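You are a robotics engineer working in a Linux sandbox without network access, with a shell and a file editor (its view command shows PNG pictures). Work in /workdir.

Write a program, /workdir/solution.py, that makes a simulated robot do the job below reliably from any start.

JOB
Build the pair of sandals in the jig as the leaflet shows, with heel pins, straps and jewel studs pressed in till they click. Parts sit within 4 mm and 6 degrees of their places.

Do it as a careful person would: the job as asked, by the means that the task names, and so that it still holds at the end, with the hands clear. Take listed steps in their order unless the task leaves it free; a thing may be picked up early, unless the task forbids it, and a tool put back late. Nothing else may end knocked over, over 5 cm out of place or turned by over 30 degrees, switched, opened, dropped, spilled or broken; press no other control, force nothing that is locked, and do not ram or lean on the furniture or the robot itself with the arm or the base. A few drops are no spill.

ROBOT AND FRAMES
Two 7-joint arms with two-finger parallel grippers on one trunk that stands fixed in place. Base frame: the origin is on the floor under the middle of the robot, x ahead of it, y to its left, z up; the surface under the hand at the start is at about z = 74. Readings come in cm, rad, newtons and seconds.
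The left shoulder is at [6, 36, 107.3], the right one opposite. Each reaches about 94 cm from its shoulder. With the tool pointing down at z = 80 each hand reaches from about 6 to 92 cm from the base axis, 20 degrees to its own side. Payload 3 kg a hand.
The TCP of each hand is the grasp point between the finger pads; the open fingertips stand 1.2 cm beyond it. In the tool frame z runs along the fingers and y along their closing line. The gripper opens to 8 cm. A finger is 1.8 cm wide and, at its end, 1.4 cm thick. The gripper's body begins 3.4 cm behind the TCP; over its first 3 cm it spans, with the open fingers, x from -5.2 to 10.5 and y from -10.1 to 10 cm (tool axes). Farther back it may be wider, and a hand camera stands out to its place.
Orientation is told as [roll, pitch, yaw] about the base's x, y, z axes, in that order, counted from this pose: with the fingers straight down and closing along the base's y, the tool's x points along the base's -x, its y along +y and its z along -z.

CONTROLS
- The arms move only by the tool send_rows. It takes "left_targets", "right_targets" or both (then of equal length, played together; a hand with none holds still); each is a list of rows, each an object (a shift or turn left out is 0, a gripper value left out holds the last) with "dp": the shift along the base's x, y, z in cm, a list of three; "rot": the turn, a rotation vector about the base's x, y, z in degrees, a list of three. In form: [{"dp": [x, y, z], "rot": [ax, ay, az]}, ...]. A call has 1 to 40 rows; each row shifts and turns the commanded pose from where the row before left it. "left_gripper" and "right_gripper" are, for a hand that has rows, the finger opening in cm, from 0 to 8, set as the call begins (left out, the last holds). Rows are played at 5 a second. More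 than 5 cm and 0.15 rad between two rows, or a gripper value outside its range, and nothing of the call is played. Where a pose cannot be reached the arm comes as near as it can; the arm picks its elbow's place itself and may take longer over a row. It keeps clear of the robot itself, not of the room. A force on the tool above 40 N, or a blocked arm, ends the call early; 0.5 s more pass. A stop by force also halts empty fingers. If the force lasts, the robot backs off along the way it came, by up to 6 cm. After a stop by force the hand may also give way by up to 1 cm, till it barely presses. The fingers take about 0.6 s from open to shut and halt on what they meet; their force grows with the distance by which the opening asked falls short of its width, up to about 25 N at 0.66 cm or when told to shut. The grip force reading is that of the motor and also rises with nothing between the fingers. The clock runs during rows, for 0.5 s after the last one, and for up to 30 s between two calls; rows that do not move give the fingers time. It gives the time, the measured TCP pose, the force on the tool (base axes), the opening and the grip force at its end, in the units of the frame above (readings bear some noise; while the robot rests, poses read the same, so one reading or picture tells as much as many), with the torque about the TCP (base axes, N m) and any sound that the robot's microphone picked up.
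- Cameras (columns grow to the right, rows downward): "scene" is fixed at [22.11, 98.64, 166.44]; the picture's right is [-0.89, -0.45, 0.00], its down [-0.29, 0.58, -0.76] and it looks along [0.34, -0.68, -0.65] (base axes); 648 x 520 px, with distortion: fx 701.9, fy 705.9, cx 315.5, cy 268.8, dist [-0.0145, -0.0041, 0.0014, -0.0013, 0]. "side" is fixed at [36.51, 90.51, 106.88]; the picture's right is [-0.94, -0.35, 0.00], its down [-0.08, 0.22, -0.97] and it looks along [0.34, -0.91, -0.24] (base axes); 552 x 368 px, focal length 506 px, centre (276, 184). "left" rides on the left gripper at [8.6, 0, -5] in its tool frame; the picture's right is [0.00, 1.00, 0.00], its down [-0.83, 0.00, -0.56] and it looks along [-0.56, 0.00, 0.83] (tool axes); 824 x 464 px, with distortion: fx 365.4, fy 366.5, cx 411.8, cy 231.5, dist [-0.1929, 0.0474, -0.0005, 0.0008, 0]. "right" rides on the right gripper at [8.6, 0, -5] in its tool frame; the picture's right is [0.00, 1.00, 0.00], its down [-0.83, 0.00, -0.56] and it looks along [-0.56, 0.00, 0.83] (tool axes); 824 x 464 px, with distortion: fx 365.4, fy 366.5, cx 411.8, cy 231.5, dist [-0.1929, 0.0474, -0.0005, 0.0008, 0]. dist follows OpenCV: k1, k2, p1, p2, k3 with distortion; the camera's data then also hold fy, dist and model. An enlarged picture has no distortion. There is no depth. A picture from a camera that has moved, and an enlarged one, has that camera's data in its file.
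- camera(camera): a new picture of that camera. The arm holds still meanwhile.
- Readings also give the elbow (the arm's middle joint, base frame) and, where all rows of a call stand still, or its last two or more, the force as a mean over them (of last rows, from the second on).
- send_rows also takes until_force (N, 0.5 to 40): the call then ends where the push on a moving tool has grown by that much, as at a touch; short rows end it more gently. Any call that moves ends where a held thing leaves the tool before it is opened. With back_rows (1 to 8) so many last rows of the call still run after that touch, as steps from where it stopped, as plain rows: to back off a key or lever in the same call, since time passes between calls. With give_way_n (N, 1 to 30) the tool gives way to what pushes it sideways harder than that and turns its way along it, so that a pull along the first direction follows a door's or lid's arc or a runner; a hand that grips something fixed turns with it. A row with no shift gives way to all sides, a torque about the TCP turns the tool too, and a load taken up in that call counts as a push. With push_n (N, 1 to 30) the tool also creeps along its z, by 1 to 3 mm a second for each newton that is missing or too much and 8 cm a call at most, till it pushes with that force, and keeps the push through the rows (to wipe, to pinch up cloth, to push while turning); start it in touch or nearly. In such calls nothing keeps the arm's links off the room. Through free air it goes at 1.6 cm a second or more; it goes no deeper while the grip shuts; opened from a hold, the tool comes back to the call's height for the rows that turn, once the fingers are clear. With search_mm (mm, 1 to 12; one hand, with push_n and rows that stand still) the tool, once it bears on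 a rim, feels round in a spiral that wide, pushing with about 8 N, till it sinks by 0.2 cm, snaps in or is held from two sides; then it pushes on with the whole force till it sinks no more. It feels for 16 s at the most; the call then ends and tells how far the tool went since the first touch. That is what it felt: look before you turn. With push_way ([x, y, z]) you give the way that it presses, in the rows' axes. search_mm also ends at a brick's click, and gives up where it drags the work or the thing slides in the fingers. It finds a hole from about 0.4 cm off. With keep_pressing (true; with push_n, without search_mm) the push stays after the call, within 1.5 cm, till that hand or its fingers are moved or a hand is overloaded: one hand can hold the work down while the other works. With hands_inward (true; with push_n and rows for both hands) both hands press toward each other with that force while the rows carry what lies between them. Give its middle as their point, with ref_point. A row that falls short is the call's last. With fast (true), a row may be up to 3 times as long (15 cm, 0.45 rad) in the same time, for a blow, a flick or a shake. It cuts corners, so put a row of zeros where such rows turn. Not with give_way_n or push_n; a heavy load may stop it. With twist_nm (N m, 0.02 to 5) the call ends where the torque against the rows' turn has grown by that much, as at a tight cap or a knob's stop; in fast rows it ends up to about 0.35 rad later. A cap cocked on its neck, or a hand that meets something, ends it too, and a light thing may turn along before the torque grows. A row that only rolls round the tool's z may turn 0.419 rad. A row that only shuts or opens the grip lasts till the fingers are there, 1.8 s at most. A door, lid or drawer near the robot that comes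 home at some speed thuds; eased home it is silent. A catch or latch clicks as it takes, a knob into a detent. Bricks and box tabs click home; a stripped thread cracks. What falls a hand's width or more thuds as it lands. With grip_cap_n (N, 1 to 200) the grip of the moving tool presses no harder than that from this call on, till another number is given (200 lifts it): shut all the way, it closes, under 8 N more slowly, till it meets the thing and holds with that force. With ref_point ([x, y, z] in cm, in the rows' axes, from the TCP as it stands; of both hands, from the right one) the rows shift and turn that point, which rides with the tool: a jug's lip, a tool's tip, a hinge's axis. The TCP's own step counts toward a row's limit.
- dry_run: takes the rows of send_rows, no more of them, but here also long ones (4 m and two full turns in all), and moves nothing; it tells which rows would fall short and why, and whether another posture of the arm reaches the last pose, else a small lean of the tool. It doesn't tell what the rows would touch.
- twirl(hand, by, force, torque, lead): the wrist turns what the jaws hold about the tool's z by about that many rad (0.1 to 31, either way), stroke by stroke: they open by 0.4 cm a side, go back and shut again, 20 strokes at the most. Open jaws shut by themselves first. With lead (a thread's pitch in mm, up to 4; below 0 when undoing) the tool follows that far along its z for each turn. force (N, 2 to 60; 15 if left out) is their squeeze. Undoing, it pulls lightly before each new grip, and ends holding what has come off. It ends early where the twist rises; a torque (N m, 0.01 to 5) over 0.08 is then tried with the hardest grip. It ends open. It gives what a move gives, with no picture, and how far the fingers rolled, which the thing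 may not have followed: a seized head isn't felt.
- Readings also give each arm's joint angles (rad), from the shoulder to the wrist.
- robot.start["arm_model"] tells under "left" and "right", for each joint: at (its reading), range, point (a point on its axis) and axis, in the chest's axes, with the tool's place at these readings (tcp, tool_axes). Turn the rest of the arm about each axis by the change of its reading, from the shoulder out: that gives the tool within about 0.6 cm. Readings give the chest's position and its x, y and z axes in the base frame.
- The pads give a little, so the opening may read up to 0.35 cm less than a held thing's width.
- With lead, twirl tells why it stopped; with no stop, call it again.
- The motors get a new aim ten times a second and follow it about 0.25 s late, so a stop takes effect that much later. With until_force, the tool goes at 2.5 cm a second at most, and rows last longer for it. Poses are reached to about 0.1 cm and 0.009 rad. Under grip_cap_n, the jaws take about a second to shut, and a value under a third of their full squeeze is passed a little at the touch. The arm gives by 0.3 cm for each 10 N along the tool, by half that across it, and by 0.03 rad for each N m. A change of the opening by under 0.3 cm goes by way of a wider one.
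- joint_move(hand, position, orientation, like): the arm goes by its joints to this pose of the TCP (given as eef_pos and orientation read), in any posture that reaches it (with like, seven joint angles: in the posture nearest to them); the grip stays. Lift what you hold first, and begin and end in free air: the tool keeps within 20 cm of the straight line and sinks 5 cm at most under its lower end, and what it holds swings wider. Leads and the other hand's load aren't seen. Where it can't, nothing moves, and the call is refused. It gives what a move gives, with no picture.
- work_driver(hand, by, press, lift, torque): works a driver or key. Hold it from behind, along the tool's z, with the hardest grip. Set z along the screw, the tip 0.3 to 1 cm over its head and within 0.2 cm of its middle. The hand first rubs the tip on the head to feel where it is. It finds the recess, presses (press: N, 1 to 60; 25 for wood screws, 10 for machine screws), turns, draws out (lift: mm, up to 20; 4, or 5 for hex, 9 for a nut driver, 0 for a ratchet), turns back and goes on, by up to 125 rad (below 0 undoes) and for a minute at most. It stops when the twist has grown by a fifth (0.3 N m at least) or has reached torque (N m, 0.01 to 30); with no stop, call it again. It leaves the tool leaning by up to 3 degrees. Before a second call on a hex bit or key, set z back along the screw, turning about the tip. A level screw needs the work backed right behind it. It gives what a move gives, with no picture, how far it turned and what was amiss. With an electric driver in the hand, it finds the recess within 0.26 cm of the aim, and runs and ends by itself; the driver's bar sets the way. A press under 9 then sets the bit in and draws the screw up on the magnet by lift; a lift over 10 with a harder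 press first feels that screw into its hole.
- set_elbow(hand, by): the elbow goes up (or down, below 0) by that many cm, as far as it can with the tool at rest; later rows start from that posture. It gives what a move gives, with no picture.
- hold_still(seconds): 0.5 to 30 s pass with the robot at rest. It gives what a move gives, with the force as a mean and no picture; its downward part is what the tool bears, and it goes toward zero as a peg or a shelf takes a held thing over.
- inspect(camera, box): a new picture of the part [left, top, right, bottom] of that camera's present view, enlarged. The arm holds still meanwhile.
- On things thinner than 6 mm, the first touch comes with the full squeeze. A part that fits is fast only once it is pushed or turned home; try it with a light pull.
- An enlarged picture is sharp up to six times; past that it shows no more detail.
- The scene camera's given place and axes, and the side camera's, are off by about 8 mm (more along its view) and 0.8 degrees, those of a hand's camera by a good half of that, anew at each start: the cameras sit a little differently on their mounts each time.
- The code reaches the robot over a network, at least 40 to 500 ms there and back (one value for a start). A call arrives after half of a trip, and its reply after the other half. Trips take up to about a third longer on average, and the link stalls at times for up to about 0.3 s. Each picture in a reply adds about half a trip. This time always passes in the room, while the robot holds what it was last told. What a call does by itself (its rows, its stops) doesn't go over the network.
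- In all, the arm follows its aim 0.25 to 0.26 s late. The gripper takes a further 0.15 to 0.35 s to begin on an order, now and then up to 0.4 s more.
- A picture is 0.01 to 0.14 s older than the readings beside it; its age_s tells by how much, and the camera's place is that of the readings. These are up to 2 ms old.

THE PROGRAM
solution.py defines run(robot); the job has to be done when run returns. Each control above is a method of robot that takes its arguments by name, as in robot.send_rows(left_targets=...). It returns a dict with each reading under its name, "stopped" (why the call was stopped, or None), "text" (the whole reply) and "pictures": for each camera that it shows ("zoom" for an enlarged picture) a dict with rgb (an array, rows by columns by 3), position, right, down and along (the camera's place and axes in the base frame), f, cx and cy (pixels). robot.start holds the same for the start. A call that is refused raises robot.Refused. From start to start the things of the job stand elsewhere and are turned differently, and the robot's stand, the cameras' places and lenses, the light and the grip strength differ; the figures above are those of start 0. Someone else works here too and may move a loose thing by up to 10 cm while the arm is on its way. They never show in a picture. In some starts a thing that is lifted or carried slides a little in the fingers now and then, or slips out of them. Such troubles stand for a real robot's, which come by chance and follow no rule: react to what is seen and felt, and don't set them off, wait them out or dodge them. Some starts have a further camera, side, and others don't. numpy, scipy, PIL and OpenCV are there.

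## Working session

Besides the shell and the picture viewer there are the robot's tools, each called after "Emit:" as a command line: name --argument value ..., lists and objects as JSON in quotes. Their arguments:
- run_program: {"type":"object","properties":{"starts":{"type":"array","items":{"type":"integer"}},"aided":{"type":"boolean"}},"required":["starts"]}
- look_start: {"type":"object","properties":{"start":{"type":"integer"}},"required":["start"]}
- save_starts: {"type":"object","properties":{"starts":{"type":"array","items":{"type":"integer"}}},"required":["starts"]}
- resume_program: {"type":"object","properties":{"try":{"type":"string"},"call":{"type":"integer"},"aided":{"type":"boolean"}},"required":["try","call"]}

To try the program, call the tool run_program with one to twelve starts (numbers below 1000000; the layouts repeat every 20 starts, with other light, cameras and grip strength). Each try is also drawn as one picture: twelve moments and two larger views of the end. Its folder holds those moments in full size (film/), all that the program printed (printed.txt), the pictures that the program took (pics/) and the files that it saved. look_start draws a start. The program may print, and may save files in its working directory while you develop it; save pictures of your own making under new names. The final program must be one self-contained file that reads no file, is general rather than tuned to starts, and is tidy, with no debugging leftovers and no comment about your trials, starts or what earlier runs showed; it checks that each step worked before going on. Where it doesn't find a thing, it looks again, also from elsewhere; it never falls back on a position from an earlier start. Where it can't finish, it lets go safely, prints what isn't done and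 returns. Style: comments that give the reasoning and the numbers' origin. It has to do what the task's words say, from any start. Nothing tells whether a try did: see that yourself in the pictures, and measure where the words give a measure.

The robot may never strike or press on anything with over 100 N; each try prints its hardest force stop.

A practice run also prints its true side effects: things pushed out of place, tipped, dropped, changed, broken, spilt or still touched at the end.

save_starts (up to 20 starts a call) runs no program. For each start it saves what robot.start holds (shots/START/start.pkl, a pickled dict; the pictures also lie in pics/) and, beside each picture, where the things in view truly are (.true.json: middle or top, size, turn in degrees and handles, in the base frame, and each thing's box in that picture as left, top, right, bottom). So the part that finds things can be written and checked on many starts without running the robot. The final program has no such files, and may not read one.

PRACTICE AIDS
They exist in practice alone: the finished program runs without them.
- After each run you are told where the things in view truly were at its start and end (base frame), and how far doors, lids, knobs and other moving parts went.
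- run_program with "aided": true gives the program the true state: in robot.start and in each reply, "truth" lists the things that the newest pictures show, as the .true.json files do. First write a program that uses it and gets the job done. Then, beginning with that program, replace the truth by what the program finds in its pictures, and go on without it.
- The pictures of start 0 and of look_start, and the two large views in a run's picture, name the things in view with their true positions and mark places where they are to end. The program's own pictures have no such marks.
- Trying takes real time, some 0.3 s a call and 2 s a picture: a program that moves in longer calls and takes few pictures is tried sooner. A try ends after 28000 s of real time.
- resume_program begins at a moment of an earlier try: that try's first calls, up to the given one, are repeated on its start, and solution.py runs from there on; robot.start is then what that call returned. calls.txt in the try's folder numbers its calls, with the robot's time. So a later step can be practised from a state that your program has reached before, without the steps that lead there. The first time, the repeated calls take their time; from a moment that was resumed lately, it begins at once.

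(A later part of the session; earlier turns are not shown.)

```bash
cd /workdir; cat src/g_cell.py
```

```text
# ---------------------------------------------------------------- getting about and looking

# Where the left camera looks for an overview (x, y, heading, slant); the right one mirrors it. Every spot
# that a hand can reach is seen from the front and from a side, with about 13 pixels to a cm.
SURVEY = np.array([(-3, 14, 0, 15), (-3, 38, 0, 15), (15, 38, 0, 18), (12, 14, 0, 18), (24, 14, 0, 25), (33, 31, 0, 33),
                   (30, 27, -70, 30), (10, 4, -90, 30), (6, 32, -90, 24), (6, 36, 90, 24), (32, 33, 60, 30)])
AREA = np.array([(TABLE_EDGE, -48), (47, 48)])
TABLE = 74      # its height in the base frame, as the robot's data give it


class Cell:
    """The two arms at the bench: how they get about, and how they find the parts."""

    def __init__(self, robot):
        pictures = robot.start["pictures"]
        base = find_bench([View(pictures[name]) for name in ("left", "right", "scene")], TABLE)
        self.link, self.bench = Link(robot), Bench()
        self.arms = [Arm(self.link, hand, base) for hand in HANDS]
        self.surveys, self.calibrated = 0, False
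        self.mishaps = Trouble, robot.Refused, ValueError       # the last where a picture shows too little to fit
        self.lost = []      # spots near which a part has gone missing

    def other(self, arm):
        return self.arms[arm is self.arms[0]]

    def resting(self, *without):
        return self.bench.others(*without, *(arm.load.part for arm in self.arms if arm.load))

    def loose(self):
        return [part for part in self.resting() if not part.fitted]

    def ground(self, *without):
        return self.bench.bare.bearing(self.resting(*without))

    def go(self, arm, goal, opening=None):
        """Takes a hand to a pose; the other one makes room first if it is idle and in the way."""
        other, ground = self.other(arm), self.ground()
        if not other.load and other.misses(self.parking(other)) > 1:
            path = SIDE[arm.hand] * (goal[1, 3] - other.tool()[1, 3]) > 0 and arm.route(goal, ground, other.tool())
            if not path or not arm.can_follow(path):
                self.park(other)
        path, shift = arm.any_route(goal, ground, other.tool())
        if path and not other.load and not arm.can_follow(path):
            self.park(other)
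            self.turn_aside(arm, goal)
            path, shift = arm.any_route(goal, ground, other.tool())
        if not path:
            raise Trouble(f"there is no clear way for the {arm.hand} hand")
        arm.move(path, shift, opening)

    def turn_aside(self, arm, goal):
        """Where rows would wind a joint up to its end, the hand takes on a goal's turn high over the bare table."""
        spot = (-8, 25 * SIDE[arm.hand], 24)
        path, shift = arm.any_route(pose(spot, arm.tool()[:3, :3]), self.ground())
        if path and not arm.follow(path, shift):
            arm.unwind(pose(spot, goal[:3, :3]))

    def parking(self, arm):
        """Out to the side, before the shoulder and 27 cm above the table."""
        return pose(apply(inverse(arm.base), (42, 57 * SIDE[arm.hand], 101)), TOOL_DOWN)

    def park(self, arm):
        """Where rows fall short, with a joint at its end, the hand goes the rest of the way by its joints."""
        goal = self.parking(arm)
        if arm.misses(goal) > 1:
            path, shift = arm.any_route(goal, self.ground())
            if arm.follow(path or [shifted(arm.tool(), 10 * Z - 10 * X), goal], shift or 2):
                raise Trouble(f"the {arm.hand} hand met something")
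        if arm.wound_up() or arm.misses(goal) > 1:
            arm.unwind(goal)

    def rise(self, arm, back=0.0):
        """Takes an empty hand back along its fingers, then up till they can open or shut freely."""
        away, ground = arm.tool() @ pose(-back * Z), self.ground()
        room = min(headroom(ground, away[None], opening, 0.3)[0] for opening in (0, 3, 6, 8))
        if back or room < 1:
            arm.move([away, shifted(away, Z * np.clip(1.5 - room, 1.5, 12))], 1.2)

    def survey(self):
        """Both hands take pictures of the whole bench at once; each survey does so from other stops."""
        views, ground = [], self.ground()
        for arm in self.arms * (self.surveys > 0):
            self.park(arm)
        for x, y, heading, slant in SURVEY + np.array([(0, 0, 0, 0), (-4, 4, 25, 5), (3, 2, -25, -4)])[self.surveys % 3]:
            rows = {}
            for arm in self.arms:
                goal = viewpoint(np.array([x, y * SIDE[arm.hand], 0]), 28.5, heading * SIDE[arm.hand], slant)
                path = np.isfinite(arm.solve(goal[None], ground)[1][0]) and arm.route(goal, ground)
                if path:
                    rows[arm.hand] = arm.rows(divided(arm.tool(), path, 4.5, 8))
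            if rows:
                self.link.play(rows, rest=2, **{hand + "_gripper": 8 for hand in rows})
                views += [arm.look() for arm in self.arms if arm.hand in rows]
        self.surveys += 1
        return views

    def calibrate(self, views):
        """Ties each arm's readings and camera to the bench; each arm has its own small errors.

        The fit finds the bench from about 1 cm off, so it is begun at several places. Where it is right it scores about 0.7.
        """
        for view in views:
            view.pose = view.told
        rough, scores = find_bench(views, TABLE), []
        for arm in self.arms:
            own = [view for view in views if view.hand == arm.hand]
            arm.cast = np.median([view.off_colour() + view.cast for view in own], axis=0)
            for view in own:
                view.cast = arm.cast
            arm.place_camera()
            tries = [calibrate(own, arm.camera, shifted(rough, by), pose()) for by in (0, X, -X, Y, -Y)]
            base, mount, score = calibrate(own, arm.camera, *max(tries, key=lambda found: found[2])[:2])
            arm.base, arm.mount = (base, mount) if score > 0.5 else (rough, pose())
            scores.append(score)
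            for view in own:
                view.pose = inverse(arm.base) @ view.pose
        if min(scores) <= 0.5:
            raise Trouble("the jig and the racks aren't where they seemed to be")
        self.bench.find_leaflet(views)
        self.calibrated = True

    def take_vantage(self, arm, points, blockers, eyes, distances, slants, axes=(1, 1, 1)):
        """Takes a camera to where it sees most of some points, and crosswise, in these axes, to how other eyes do."""
        target, other, ground = (points.min(axis=0) + points.max(axis=0)) / 2, self.other(arm), self.ground()
        points = points[::max(1, len(points) // 60)]
        spots = np.array(list(itertools.product(distances, range(-140, 141, 20), slants)))
        tools = np.array([viewpoint(target, *spot) for spot in spots])
        joints, strain = arm.solve(tools, ground)
        free = (headroom(ground, tools, 8, 1.5) > 1.5) & (strain < 1.5) & ((hands_gap(tools, other.tool()) > 2.5) | (not other.load))
        if free.any():
            cost = 0.2 * strain + 0.06 * np.abs(joints - arm.read("joint angles")).max(axis=1) + 0.3 * spots[:, 0] / distances[0]
            tools, cost, blockers = tools[free], cost[free], np.concatenate(blockers)
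            seen = np.array([arm.would_see(tool, points, blockers) for tool in tools])
            sights, fresh = unit((target - (tools @ CAMERA)[:, :3, 3]) * axes), 0.87        # the sine of 60 degrees
            for eye in eyes:
                fresh = np.minimum(fresh, np.linalg.norm(np.cross(sights, unit((target - eye) * axes)), axis=1))
            for tool in tools[np.argsort(cost - seen / max(seen.max(), 0.01) * fresh)[:12]]:
                path = arm.route(tool, ground, other.tool() if other.load else None)
                if path and (not other.load or arm.can_follow(path)):
                    return self.go(arm, tool, 8)
        raise Trouble(f"the {arm.hand} camera can't get a view")

    def look_round(self, points, count, margin, without=(), views=()):
        """Adds enlarged pictures of some points from so many new sides."""
        middle, views = points.mean(axis=0), list(views)
        arm = min(self.arms, key=lambda a: np.linalg.norm(a.tool()[:2, 3] - middle[:2]) - 2 * SIDE[a.hand] * apply(a.base, middle)[1])
        distance = max(17, 1.7 * np.linalg.norm(points - middle, axis=1).max())
        for _ in range(count):
            self.take_vantage(arm, points + 0.1 * Z, self.bench.blockers(self.resting(*without), middle),
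                              [view.pose[:3, 3] for view in views], (distance, distance + 8), (15, 30, 45))
            views.append(arm.look(points, margin))
        return views

    def examine(self, part):
        """Reads a part anew from close by. If it isn't there, it counts as missing."""
        views = self.look_round(part.points(), 2, 2.5, [part])
        reading = self.bench.read_again(part, views, thorough=True)
        if reading.score < CLEAR:
            views = self.look_round(part.points(), 1, 3.5, [part], views)
            reading = self.bench.read_again(part, views, thorough=True)
        part.examined = True
        if reading.score > SEEN:
            part.adopt(reading)
        elif not part.fitted:
            self.bench.parts.remove(part)
            self.bench.phantoms.append(part)
            if not self.search_close(views, part.centre()):
                self.lost.append(part.centre())

    def examine_unclear(self):
        for part in self.resting():
            if part.score < CLEAR and not part.examined:
                self.examine(part)

    def search_close(self, views, spot):
        """Searches close pictures for the missing parts, and tells whether they showed any."""
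        count = len(self.bench.parts)
        reach = 5 + max(SHAPES[name].radius for name in self.bench.missing())
        self.bench.search(views, spot[:2] - reach, spot[:2] + reach)
        return len(self.bench.parts) > count

    def take_stock(self, views, low, high):
        """Strikes out the loose parts that these pictures don't bear out, then finds the missing ones.

        Whatever is unclear gets a look from close by.
        """
        for part in self.loose():
            if (low < part.centre()[:2]).all() and (part.centre()[:2] < high).all():
                reading = self.bench.judge(part.name, part.at, views, self.resting(part), self.ground(part))
                if len(reading.views) > 1 and (reading.score < 0.4 or apart(part.shape, part.at, reading.at) > 0.8):
                    self.bench.parts.remove(part)
        doubts, visited = self.bench.search(views, low, high), []
        self.examine_unclear()
        for doubt in doubts:
            fresh = all(np.linalg.norm(doubt.centre() - spot) > 4 for spot in visited)
            if doubt.name in self.bench.missing() and fresh and len(visited) < 4 and doubt.score > 0.15:
                visited.append(doubt.centre())
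                self.search_close(self.look_round(doubt.points(), 3, 3.5), doubt.centre())

    def find_lost(self):
        """Someone may have moved a part by up to 10 cm, and one that falls mostly rolls no farther."""
        while self.lost:
            spot, count = self.lost.pop(), len(self.bench.missing())
            if count:
                around = np.r_[ring(circle(*spot[:2], 12, 12), 0), ring(circle(*spot[:2], 6, 6), 0)]
                around[:, 2] = np.minimum(self.bench.bare.at(around, 0), 6) + 0.5
                reach = 13 + max(SHAPES[name].radius for name in self.bench.missing())
                self.take_stock(self.look_round(around, 4, 3), spot[:2] - reach, spot[:2] + reach)
                if len(self.bench.missing()) >= count and not self.lost:
                    self.take_stock(self.survey(), *AREA)
```

```bash
cd /workdir; cat src/h_work.py
```

```text
# ---------------------------------------------------------------- handling a part

JIG_SHAPE = Shape(JIG + STEEL, step=0.15)
HOVER = 1.6     # cm between a part and its support while the two are measured


def between_pads(part, tool, width):
    """Whether a part reaches at least 0.2 cm in between the pads; by less than that it slips out."""
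    x, y, z = apply(inverse(tool), part.points()).T
    return ((np.abs(x) < 0.9) & (np.abs(y) < width / 2 + 0.3) & (z < FINGERTIP - 0.2)).any()


class Shifted(Trouble):
    def __init__(self, seat):
        super().__init__(f"the {seat} doesn't lie as it did")
        self.seat = seat


class Worker(Cell):
    """Picks parts up, passes them on, lays them aside, seats them and presses them home."""

    def __init__(self, robot):
        super().__init__(robot)
        self.seats = []
        for step, side in itertools.product(STEPS, HANDS):
            self.seats.append(Seat(step, side, self.seats))

    def table_holds(self, part, grips, ground, arm, among=None, lifts=(0, 0.1, 0.25)):
        """For each grip, the best way for an arm to lay a part on the table; what it then takes to seat it counts too."""
        usual, result = square_grips(part.name), {}
        seats = [seat.usual_holds(self.bench.bare, self.arms) for seat in self.seats if seat.name == part.name and not seat.part]
        numbers = np.unique([number for puts in seats for _, number in puts]).astype(int)
        for cost, at in table_spots(part, ground, arm.hand):
            holds = grips.holds(at, ground, [arm], lifts, among)
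            picks = usual.holds(at, ground, self.arms, among=numbers) if holds and len(numbers) else {}
            onward = min([plan.cost for puts in seats for plan in usual.plans(picks, puts)] + [7])
            for key, hold in holds.items():
                total = hold.cost + cost + 0.6 * onward
                if key not in result or total < result[key].cost:
                    result[key] = hold._replace(cost=total)
        return result

    def pick(self, part, hold):
        arm = hold.arm
        self.go(arm, shifted(hold.tool @ pose(-RUN_IN * Z), 3 * Z), hold.opening)
        tool = self.confirm(part, arm) @ hold.tool
        self.close_on(part, hold, tool)
        if arm.follow([shifted(arm.tool(), 2.2 * Z)], 0.5, until_force=15) and arm.tool()[2, 3] < tool[2, 3] + 1.5:
            self.let_go(arm, hold.opening)
            raise Trouble(f"the {part.name} is caught on something")
        view = arm.look(apply(arm.tool() @ arm.load.at, part.shape.hull))
        score = self.measure_load(arm, [view], inverse(hold.square) @ hold.grip)
        if score < 0.35 or not between_pads(part, shifted(arm.tool(), 0.15 * arm.tool()[:3, 2]), hold.width):
            arm.feel(tool, TOUCH)
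            self.let_go(arm, hold.opening)
            raise Trouble(f"the {part.name} isn't in the hand as it should be")

    def confirm(self, part, arm):
        """Checks from just above it that a part still lies as it did; returns the small shift in its reading."""
        view = arm.look(apply(part.at, part.shape.hull))
        blockers = self.bench.blockers(self.resting(part), part.centre())
        _, score, visible = fit(part.shape, part.at, [view], NARROWING[2:], slack(0.08, 1.5), blockers)
        reading = self.bench.read_again(part, part.views[:3] + [view])
        new = twin(part.shape, reading.at, part.at)
        if (score < 0.45 and visible > 0.4) or apart(part.shape, part.at, new) > 0.4:
            raise Trouble(f"the {part.name} doesn't lie as it did")
        change, part.at = new @ inverse(part.at), new
        return change

    def close_on(self, part, hold, tool):
        """Brings the open fingers round a part and shuts them. They may touch what it lies on."""
        arm = hold.arm
        arm.move([tool @ pose(-RUN_IN * Z)], 1.5)
        if arm.feel(tool, TOUCH):
            short = max(apply(inverse(arm.tool()), tool[:3, 3])[2], 0)
            tool = tool @ pose(-(short + 0.03) * Z)
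            if short > 0.4 or not between_pads(part, tool, hold.width):
                self.rise(arm, RUN_IN - short)
                raise Trouble(f"the hand met something on its way to the {part.name}")
        arm.settle(tool)
        skew = angle(hold.grip[:3, 1], hold.square[:3, 1])        # a skewed part gets narrower if it turns square
        if skew > 0.1:      # and it springs away from a sudden squeeze
            arm.follow([], opening=0, rest=8, grip_cap_n=5)
            arm.follow([], rest=3, grip_cap_n=200)
        else:
            arm.follow([], opening=0, rest=3)
        if not hold.width - 0.45 - skew / 25 < arm.read("opening") < hold.width + 0.3 + skew / 100:
            arm.follow([], opening=max(hold.opening, arm.read("opening") + 0.5), rest=3)
            self.rise(arm, RUN_IN)
            raise Trouble(f"the fingers didn't close on the {part.name} as they should")
        arm.load = Load(part, inverse(arm.tool()) @ part.at, arm.read("opening") + 0.1)

    def let_go(self, arm, opening):
        """Opens the fingers and takes them away; the part stays where the hand had it."""
        part = arm.load.part
        part.at, part.checks, arm.load = arm.tool() @ arm.load.at, 0, None
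        part.doubt()
        arm.follow([], opening=max(opening, arm.read("opening") + 0.5), rest=3)
        self.rise(arm, RUN_IN)

    def measure_load(self, arm, views, square=pose()):
        """Finds how a part really sits in the hand, and tells how much of its outline bears that out.

        If it isn't as expected it has turned square to the pads, slid along them or turned about the closing line.
        """
        part, tool = arm.load.part, arm.tool()
        blockers = self.bench.blockers(self.resting(), tool[:3, 3]) + [a.triangles() for a in self.arms]
        starts = [pose()] + [blend(pose(), square, 0.5), square] * (not np.allclose(square, pose()))
        slips = [pose(rotation=turn(Y, degrees)) for degrees in (7, -7, 15, -15, 30, -30)]
        slips += [pose(shift) for shift in (0.8 * Z, 0.8 * X, -0.8 * X, -0.8 * Z)]
        known, best = slack((0.4, 0.15, 0.4), (4, 10, 4), tool[:3, :3]), None
        for number, slip in enumerate(starts + slips, 1):
            found = fit(part.shape, tool @ slip @ arm.load.at, views, NARROWING[1:], known, blockers, tool[:3, 3])
            if best is None or found[1] > best[1] + 0.05:
                best = found
            if best[1] > SEEN and number >= len(starts):
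                break
        if best[1] > 0.35:
            part.at = twin(part.shape, best[0], tool @ arm.load.at)
            arm.load = arm.load._replace(at=inverse(tool) @ part.at)
        return best[1]

    def lay_down(self, arm):
        """Lowers the held part till it touches the bare table, or till the fingers all but do, and lets go."""
        arm.follow([], rest=2)      # shows whether the part is still there
        part, ground = arm.load.part, self.ground()
        grips = Grips(part.shape, [(inverse(arm.load.at), arm.load.width, 0, inverse(arm.load.at))])
        holds = self.table_holds(part, grips, ground, arm, lifts=(0, 0.1, 0.25, 0.5, 1, 2))
        if holds:
            tool = min(holds.values(), key=lambda hold: hold.cost).tool
        else:       # no stance suits the way it is held, so it goes down as it hangs
            spots = [(x, y * SIDE[arm.hand], 0) for x, y in STRIP]
            tools = np.array([pose(spot, arm.tool()[:3, :3]) for spot in spots])
            points = placed(tools, apply(arm.load.at, part.shape.points))
            tool = tools[(ground.at(points, SPARE).max(axis=1) + (points[..., 0].min(axis=1) < TABLE_EDGE + 2)).argmin()]
        opening, points = min(arm.load.width + 2 * GAP, 8), apply(tool @ arm.load.at, part.shape.points)
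        room = headroom(ground, tool[None], opening)[0] - 0.15      # the arm may end that much too low
        tool = shifted(tool, -Z * min((points[:, 2] - ground.at(points, 0)).min(), room))
        self.go(arm, shifted(tool, 2 * Z))
        arm.feel(tool, 3)
        self.let_go(arm, opening)
        level = settled(part.name, part.at, self.ground(part))
        part.at, part.laid = part.at if level is None else level, part.laid + 1

    def shove(self, part, shove):
        """Shoves a part along with a fingertip; where it ends is only roughly known."""
        arm, way = shove.arm, unit(shove.travel)
        self.go(arm, shifted(shove.start, 3 * Z), shove.opening)
        part.doubt()
        if arm.feel(shove.start, TOUCH) and arm.misses(shove.start) > 0.4:
            self.rise(arm, 1)
            raise Trouble(f"the hand met something on its way to the {part.name}")
        start = arm.tool()
        arm.follow([shifted(start, shove.travel + 0.05 * Z)], 0.3, until_force=8)
        part.at = shifted(part.at, way * max((arm.tool() - start)[:3, 3] @ way - 1, 0))
        arm.move([shifted(arm.tool(), 0.2 * Z - 0.5 * way), shifted(arm.tool(), 4 * Z - 0.5 * way)], 1)

    def pass_on(self, plan):
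        """One hand holds the part out, and the other takes it."""
        giver, taker, part = plan.pick.arm, plan.put.arm, plan.pick.arm.load.part
        self.park(taker)
        self.go(giver, twin(part.shape, plan.meeting, plan.meeting @ plan.pick.grip @ giver.load.at) @ inverse(giver.load.at))
        take = plan.meeting @ plan.put.grip
        self.approach(taker, take @ pose(-6 * Z), plan.put.opening)
        try:
            hull = apply(giver.tool() @ giver.load.at, part.shape.hull)
            if self.measure_load(giver, [arm.look(hull) for arm in self.arms]) < 0.4:
                raise Trouble(f"the {part.name} isn't in the hand as it should be")
            self.close_on(part, plan.put, twin(part.shape, part.at, plan.meeting) @ plan.put.grip)
        except Trouble:
            taker.move([take @ pose(-14 * Z)], 2)
            raise
        giver.load = None
        giver.follow([], opening=plan.pick.width + 2 * GAP, rest=3)
        giver.move([giver.tool() @ pose(-3 * Z)], 1)
        giver.move([giver.tool() @ pose(-9 * Z)])
        self.park(giver)
        if self.measure_load(taker, [taker.look(apply(part.at, part.shape.hull))]) < 0.35:
            raise Trouble(f"the {part.name} isn't in the hand as it should be")

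    def approach(self, arm, goal, opening):
        """Goes to a pose close to the other hand, the last stretch along the fingers."""
        path = arm.route(goal @ pose(-9 * Z), self.ground(), self.other(arm).tool())
        if not path:
            raise Trouble(f"there is no clear way for the {arm.hand} hand")
        arm.move(path + [goal], opening=opening)

    def aim(self, seat, hold, height):
        """The tool's pose that has the held part so high over its seat."""
        load = hold.arm.load
        return shifted(twin(load.part.shape, seat.pose(), hold.tool @ load.at), height * Z) @ inverse(load.at)

    def least_height(self, seat, hold):
        """How near to its seat the hand can bring a part, as it now holds it, and still open."""
        tool, load = self.aim(seat, hold, 0), hold.arm.load
        if not hold.arm.may_reach(tool[None])[0]:
            raise Trouble(f"the {hold.arm.hand} arm can't reach the seat as it holds the {load.part.name}")
        room = min(headroom(self.ground(), tool[None], opening)[0] for opening in (load.width, hold.opening))
        if -room > seat.step.lifts[-1] + 0.16:
            raise Trouble(f"the fingers would be in the way of the {load.part.name}")
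        return max(seat.step.lifts[0], -room - 0.04)

    def surroundings(self, seat):
        """The support's edges within 5 cm of a seat."""
        edges = apply(seat.support.part.at, seat.support.part.shape.edge) if seat.support else JIG_SHAPE.edge
        return edges[np.linalg.norm(edges - seat.nominal[:3, 3], axis=1) < 5]

    def watch(self, arm, seat, part):
        """Has the other hand's camera look at a part and its seat, crosswise to this hand's own camera."""
        wanted = np.r_[apply(part.at, part.shape.edge[::1 + len(part.shape.edge) // 300]), self.surroundings(seat)[::2] + 0.05 * Z]
        blockers = self.bench.blockers(self.resting(part), part.centre()) + [arm.triangles()]
        self.take_vantage(self.other(arm), wanted, blockers, [(arm.tool() @ CAMERA)[:3, 3]], (32, 40), (45, 57, 68), (1, 1, 0))

    def measure_both(self, seat, arm):
        """Measures a part and its support in the same two pictures, so that the cameras' errors cancel."""
        part, support = arm.load.part, seat.support.part if seat.support else None
        part.at = arm.tool() @ arm.load.at
        focus = np.r_[apply(part.at, part.shape.hull), self.surroundings(seat)]
        views = [a.look(focus, 0.7) for a in self.arms]
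        if self.measure_load(arm, views) < 0.4:
            raise Trouble(f"the {part.name} isn't in the hand as it should be")
        blockers = self.bench.blockers(self.resting(support), seat.nominal[:3, 3]) + [a.triangles() for a in self.arms]
        blockers.append(part.triangles())
        if support:
            at, score, _ = fit(support.shape, support.at, views, NARROWING[2:], slack(0.12, (0.3, 0.3, 1.5)), blockers,
                               seat.nominal[:3, 3])
            if score < 0.35:
                raise Shifted(seat.support)
            support.at = at
        else:
            seat.jig = fit(JIG_SHAPE, pose(), views, NARROWING[3:], slack(0.06, 0.05), blockers[1:], seat.nominal[:3, 3])[0]
        return views

    def insert(self, seat, hold):
        """Lines the held part up over its seat and lowers it in.

        Once it is in its holes it is never drawn back: it would lift what it sticks in.
        """
        arm, part, step = hold.arm, hold.arm.load.part, seat.step
        self.least_height(seat, hold)
        self.go(arm, self.aim(seat, hold, step.entry + HOVER))
        part.at, self.link.clicks = arm.tool() @ arm.load.at, 0
        self.watch(arm, seat, part)
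        stuck = None
        for _ in range(5):
            try:
                self.measure_both(seat, arm)
            except Shifted:
                if stuck is not None:       # the support has come up with it
                    arm.feel(stuck, TOUCH)
                    self.let_go(arm, hold.opening)
                raise
            lift = self.least_height(seat, hold)
            above, ready = (self.aim(seat, hold, step.entry + height) for height in (HOVER, 0.3))
            if arm.misses(above) > 0.5:
                arm.move([above], 1)
                continue
            arm.move([ready], 0.5, until_force=TOUCH)
            arm.settle(ready)
            arm.follow([self.aim(seat, hold, lift - 0.04)], 0.12, until_force=TOUCH)
            if (arm.tool() @ arm.load.at - seat.pose())[2, 3] < max(lift + 0.2, step.entry - step.guide):
                return self.let_go(arm, hold.opening)
            stuck = arm.tool()
            arm.move([above], 0.6)
        raise Trouble(f"the {part.name} won't go in")

    def inspect_seat(self, seat, part):
        """Reads a part in its seat anew, as both cameras see it."""
        views = [arm.look(apply(part.at, part.shape.hull), 1.5) for arm in self.arms]
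        blockers = self.bench.blockers(self.resting(part), part.centre()) + [arm.triangles() for arm in self.arms]
        place = twin(part.shape, seat.pose(), part.at)
        at, score, _ = max((fit(part.shape, start, views, NARROWING[1:], slack(0.3, 3), blockers)
                            for start in (place, blend(place, part.at, 0.5), part.at)), key=lambda found: found[1])
        if score < 0.45 or painted(part.shape, at, views, blockers) < 0.35:
            raise Trouble(f"the {part.name} isn't in its place")
        part.at, part.views = twin(part.shape, at, place), views

    def press(self, arm, seat, part, forces):
        """Presses on a part's middle with the shut fingers, harder by steps till it clicks."""
        crown = part.shape.skin[np.hypot(*part.shape.skin[:, :2].T) < 0.6, 2].max()
        top, ground = apply(part.at, crown * Z), self.ground(part)
        home = np.r_[top[:2], seat.nominal[2, 3] + crown + FINGERTIP]
        tools = np.array([pose(home, turn(Z, heading) @ TOOL_DOWN) for heading in range(-165, 181, 15)])
        joints, strain = arm.solve(tools, ground)
        cost = strain + 0.3 * np.abs(joints - arm.read("joint angles")).max(axis=1)
        cost += 10 * (headroom(ground, tools, 0, 0.3) < 0.1) + 10 * (hands_gap(tools, self.other(arm).tool()) < 2)
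        tool = tools[cost.argmin()]
        above = shifted(tool, Z * (part.points()[:, 2].max() + FINGERTIP + 0.7 - home[2]))
        self.go(arm, shifted(above, 1.5 * Z), 0)
        arm.move([above], 1)
        arm.follow([shifted(tool, -0.3 * Z)], 0.2, until_force=TOUCH)
        for force in forces:
            arm.follow([], rest=10, push_n=force)
            if self.link.clicks:
                break
        arm.move([shifted(arm.tool(), 4.5 * Z)], 1.5)
        arm.follow([], opening=8, rest=2)
        self.watch(arm, seat, part)
```

```bash
cd /workdir; cat src/i_job.py
```

```text
# ---------------------------------------------------------------- the order of the work

# N, for 2 s each. A pin rubs with 10 N and clicks at about 20; with the arm's sideways drag, the last press
# stays under the robot's stop at 40 N.
PRESSES = (8, 15, 15, 22, 22, 28)
MOVES, SETBACKS = 150, 15       # the job needs about 30 moves; it is given up after so many setbacks at one seat


def on_jig(part):
    """Whether a part lies on the jig, or so near that it would be in the way of the fingers."""
    x, y, _ = part.points().T
    return ((x > -5) & (x < 22) & (np.abs(y) < 11)).any()


def distinct(options):
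    """The cheapest of these options whose picks differ by more than 0.2 rad."""
    kept = []
    for option in sorted(options, key=lambda option: option[0]):
        pick, picks = option[1].pick, [plan.pick for _, plan, _ in kept]
        if len(kept) < 5 and all(pick.arm is not p.arm or np.linalg.norm(turn_between(pick.tool, p.tool)) > 0.2 for p in picks):
            kept.append(option)
    return kept


class Job(Worker):
    """Fills the seats in the leaflet's order, and makes good what goes wrong on the way."""

    def begin(self):
        views = self.survey()
        self.calibrate(views)
        self.take_stock(views, *AREA)

    def open_seats(self):
        return [seat for seat in self.seats if not seat.part]

    def work(self):
        """Makes one move after another; after a setback it first finds out how things stand."""
        setbacks = collections.Counter()
        for _ in range(MOVES):
            try:
                if not self.calibrated:
                    self.begin()
                self.put_right()
                if not self.open_seats():
                    return self.look_over()
                self.advance(self.open_seats()[0])
            except self.mishaps as trouble:
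                print("Setback:", trouble)
                setbacks[len(self.open_seats())] += 1
                if max(setbacks.values()) == SETBACKS:
                    return
                self.take_note(trouble)

    def take_note(self, trouble):
        """What falls may knock the top part off a stack, and what has shifted takes along what lies on it."""
        if isinstance(trouble, Dropped):
            arm, part = trouble.arm, trouble.arm.load.part
            part.at, part.checks, arm.load = arm.tool() @ arm.load.at, 0, None
            below = [seat for seat in self.seats if seat.is_next() and seat.name == part.name and seat.error(part)[0] < 1]
            if below:       # it may well have fallen into its seat
                part.at = twin(part.shape, below[0].pose(), part.at)
                part.doubt()
            else:
                self.bench.parts.remove(part)
                self.lost.append(part.centre())
            for side in HANDS:
                self.reopen([seat for seat in self.seats if seat.side == side and seat.part][-1:])
        if isinstance(trouble, Shifted):
            self.reopen([seat for seat in self.seats[self.seats.index(trouble.seat):] if seat.side == trouble.seat.side])

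    def reopen(self, seats):
        """Has the parts in these seats looked at again; they count as loose unless a pin holds them together."""
        for seat in seats:
            if seat.part:
                seat.part.doubt()
                if not any(s.part and s.side == seat.side and s.name == "pin" for s in self.seats):
                    seat.part.fitted, seat.part.checks, seat.part = False, 0, None

    def free_hands(self):
        for arm in sorted(self.arms, key=lambda arm: bool(arm.load)):
            if arm.overstretched():
                arm.follow([shifted(arm.tool(), Z * max(20 - arm.tool()[2, 3], 0))], 1, until_force=15)
                arm.unwind(shifted(arm.tool(), 4 * Z - 8 * X))
            if arm.load:
                self.lay_down(arm)
            else:
                self.rise(arm)

    def put_right(self):
        """Frees the hands, looks at whatever may no longer be where it was, and finishes what stands in a seat."""
        self.free_hands()
        for arm in self.arms:
            if arm.wound_up():
                self.park(arm)
        self.examine_unclear()
        self.find_lost()
        for seat, part in itertools.product(self.seats, self.loose()):
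            if seat.is_next() and not part.fitted and seat.takes(part) and part.checks < (5 if seat.name in SNAPS else 2):
                self.finish(seat, part, self.arms[HANDS.index(seat.side)])

    def advance(self, seat):
        """One move toward filling a seat."""
        parts = [part for part in self.loose() if part.name == seat.name]
        if not parts:
            self.bench.phantoms.clear()
            self.take_stock(self.survey(), *AREA)
            if seat.name not in [part.name for part in self.loose()]:
                raise Trouble(f"no {seat.name} is to be seen")
            return
        part = max(parts, key=lambda p: 100 * on_jig(p) + SIDE[seat.side] * p.centre()[1])
        in_the_way = [other for other in self.loose() if other is not part and on_jig(other)]
        if in_the_way:
            self.move_part(max(in_the_way, key=lambda p: p.points()[:, 2].max()))
        else:
            self.move_part(part, seat)

    def move_part(self, part, seat=None, waiting=()):
        """Takes a part to its seat, or aside if there is none; or first takes away a part that is in its way."""
        if not part.examined and part.name in ("shank", "stud"):     # the overview shows too little of them
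            return self.examine(part)
        neighbours = sorted((p for p in self.loose() if p is not part and p not in waiting),
                            key=lambda p: cKDTree(p.points()).query(part.points()[::5])[0].min())[:4]
        for other in neighbours:
            points = part.points()
            if (BARE_TABLE.bearing([other]).at(points, 0) > points[:, 2] + 0.5).mean() > 0.02:
                return self.move_part(other, None, (*waiting, part))
        if len(part.failures) > 2 and not part.laid and self.shove_free(part):
            return
        for skewed in (False, True):
            for _, plan, goal in distinct(self.options(part, seat, skewed)):
                if self.within_reach(plan.pick.arm, plan.pick.tool, plan.put.tool if plan.meeting is None else plan.meeting @ plan.pick.grip):
                    return self.carry_out(part, plan, goal)
            for without in [[other] for other in neighbours] + [neighbours]:
                if without and self.options(part, seat, skewed, without):
                    return self.move_part(without[0], None, (*waiting, part))
        if not self.shove_free(part):
            part.doubt()
            raise Trouble(f"the hands can't get at the {part.name}")

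    def shove_free(self, part):
        """Shoves a part to where it is easier to pick up, and tells whether there was a way to."""
        for shove in shoves(part, self.ground(part), self.arms)[:8]:
            if self.within_reach(shove.arm, shove.start, shifted(shove.start, shove.travel)):
                part.failures.clear()
                self.shove(part, shove)
                return True
        return False

    def options(self, part, seat, skewed, without=()):
        """The ways to move a part: each one's cost, its plan, and the seat at which it ends, if it does.

        How a part will sit in a skewed grip isn't known beforehand, so with one it is only laid aside.
        """
        ground = self.ground(part, *without)
        grips = skewed_grips(part, ground, self.arms) if skewed else square_grips(part.name)
        picks = grips.holds(part.at, ground, self.arms)
        for key, hold in picks.items():
            repeats = sum(np.abs(hold.grip - grip).max() < 0.5 for grip in part.failures)
            picks[key] = hold._replace(cost=hold.cost + 1.5 * repeats)
        plans, puts = [], {}
        if seat and not skewed:
            puts = grips.holds(seat.pose(), ground, self.arms, seat.step.lifts, upright=3)
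            plans = [(plan.cost, plan, seat) for plan in grips.plans(picks, puts)]
            if not puts:
                return []
        if min([plan[0] for plan in plans], default=np.inf) > 4:
            for arm in self.arms:
                among = np.array([hold.number for hold in grips.cheapest(picks, arm, 50)], int)
                aside = self.table_holds(part, grips, self.ground(*without), arm, among) if len(among) else {}
                plans += [(plan.cost + 2 + 3 * part.laid, plan, None) for plan in grips.plans(picks, aside)]
                if puts and len(among):
                    plans += [(plan.cost + 2.5, plan, seat) for plan in grips.handovers(picks, puts, arm, self.other(arm), ground)]
        return plans

    def within_reach(self, arm, first, then):
        """Asks the robot whether an arm can go to one pose and on to another; its own choice of posture decides that."""
        ground = self.ground()
        self.park(self.other(arm))
        there, onward = (arm.any_route(goal, ground, self.other(arm).tool(), start)[0] for start, goal in ((None, first), (first, then)))
        return bool(there and onward) and arm.can_follow(there + onward)

    def carry_out(self, part, plan, seat):
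        part.failures.append(plan.pick.grip)        # struck out again if all goes well
        try:
            self.pick(part, plan.pick)
        finally:
            part.doubt()
        if plan.meeting is not None:
            self.pass_on(plan)
        if seat:
            self.insert(seat, plan.put)
            self.inspect_seat(seat, part)
            self.finish(seat, part, plan.put.arm)
        else:
            self.lay_down(plan.put.arm)
        part.failures.pop()

    def finish(self, seat, part, arm):
        """Presses a part that stands in its seat home, if it has yet to click or isn't quite down, and checks it.

        A click between two moves may go unheard, so one that stays silent counts as fast after two full presses.
        """
        part.checks += 1
        part.doubt()
        if not seat.takes(part):
            raise Trouble(f"the {part.name} lies beside its place")
        if (seat.name in SNAPS and not self.link.clicks) or seat.error(part)[1] > 0.15:
            self.press(arm, seat, part, PRESSES if seat.name in SNAPS else PRESSES[:1])
            self.inspect_seat(seat, part)
        beside, above = seat.error(part)
        if beside > 0.35 or above > (0.35 if self.link.clicks else 0.2):        # a catch may take a little above the seat
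            raise Trouble(f"the {part.name} isn't down in its place")
        if seat.name in SNAPS and not self.link.clicks and part.checks < 2:
            raise Trouble(f"the {part.name} didn't click")
        seat.part, part.fitted, part.examined, self.link.clicks = part, True, True, 0
        print("Done:", seat)

    def look_over(self):
        """Measures the parts on top of each sandal once more, against the job's 0.4 cm and 6 degrees."""
        for side in HANDS:
            seats = [seat for seat in self.seats if seat.side == side][-5:]
            views = self.look_round(np.vstack([seat.part.points() for seat in seats]), 2, 1, [seat.part for seat in seats])
            for seat in seats:
                part = seat.part
                blockers = self.bench.blockers(self.resting(part), part.centre())
                at, score, _ = fit(part.shape, part.at, views, NARROWING[1:], slack(0.3, 3), blockers)
                place = twin(part.shape, seat.nominal, at)
                off = np.linalg.norm(apply(at, part.shape.centre) - apply(place, part.shape.centre))
                if score < 0.4 or off > 0.4 or np.degrees(np.linalg.norm(turn_between(place, at))) > 6:
                    print(f"Not sure: the {seat} looks out of its place")

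    def leave(self):
        """Lays down what is still held, takes both hands clear, and tells what isn't done."""
        for step in [self.free_hands] * 2 + [functools.partial(self.park, arm) for arm in self.arms * 2]:
            try:
                step()
            except self.mishaps as trouble:
                print("Setback:", trouble)
                self.take_note(trouble)
        for seat in self.open_seats():
            print("Not done:", seat)


def run(robot):
    job = Job(robot)
    job.work()
    job.leave()
```

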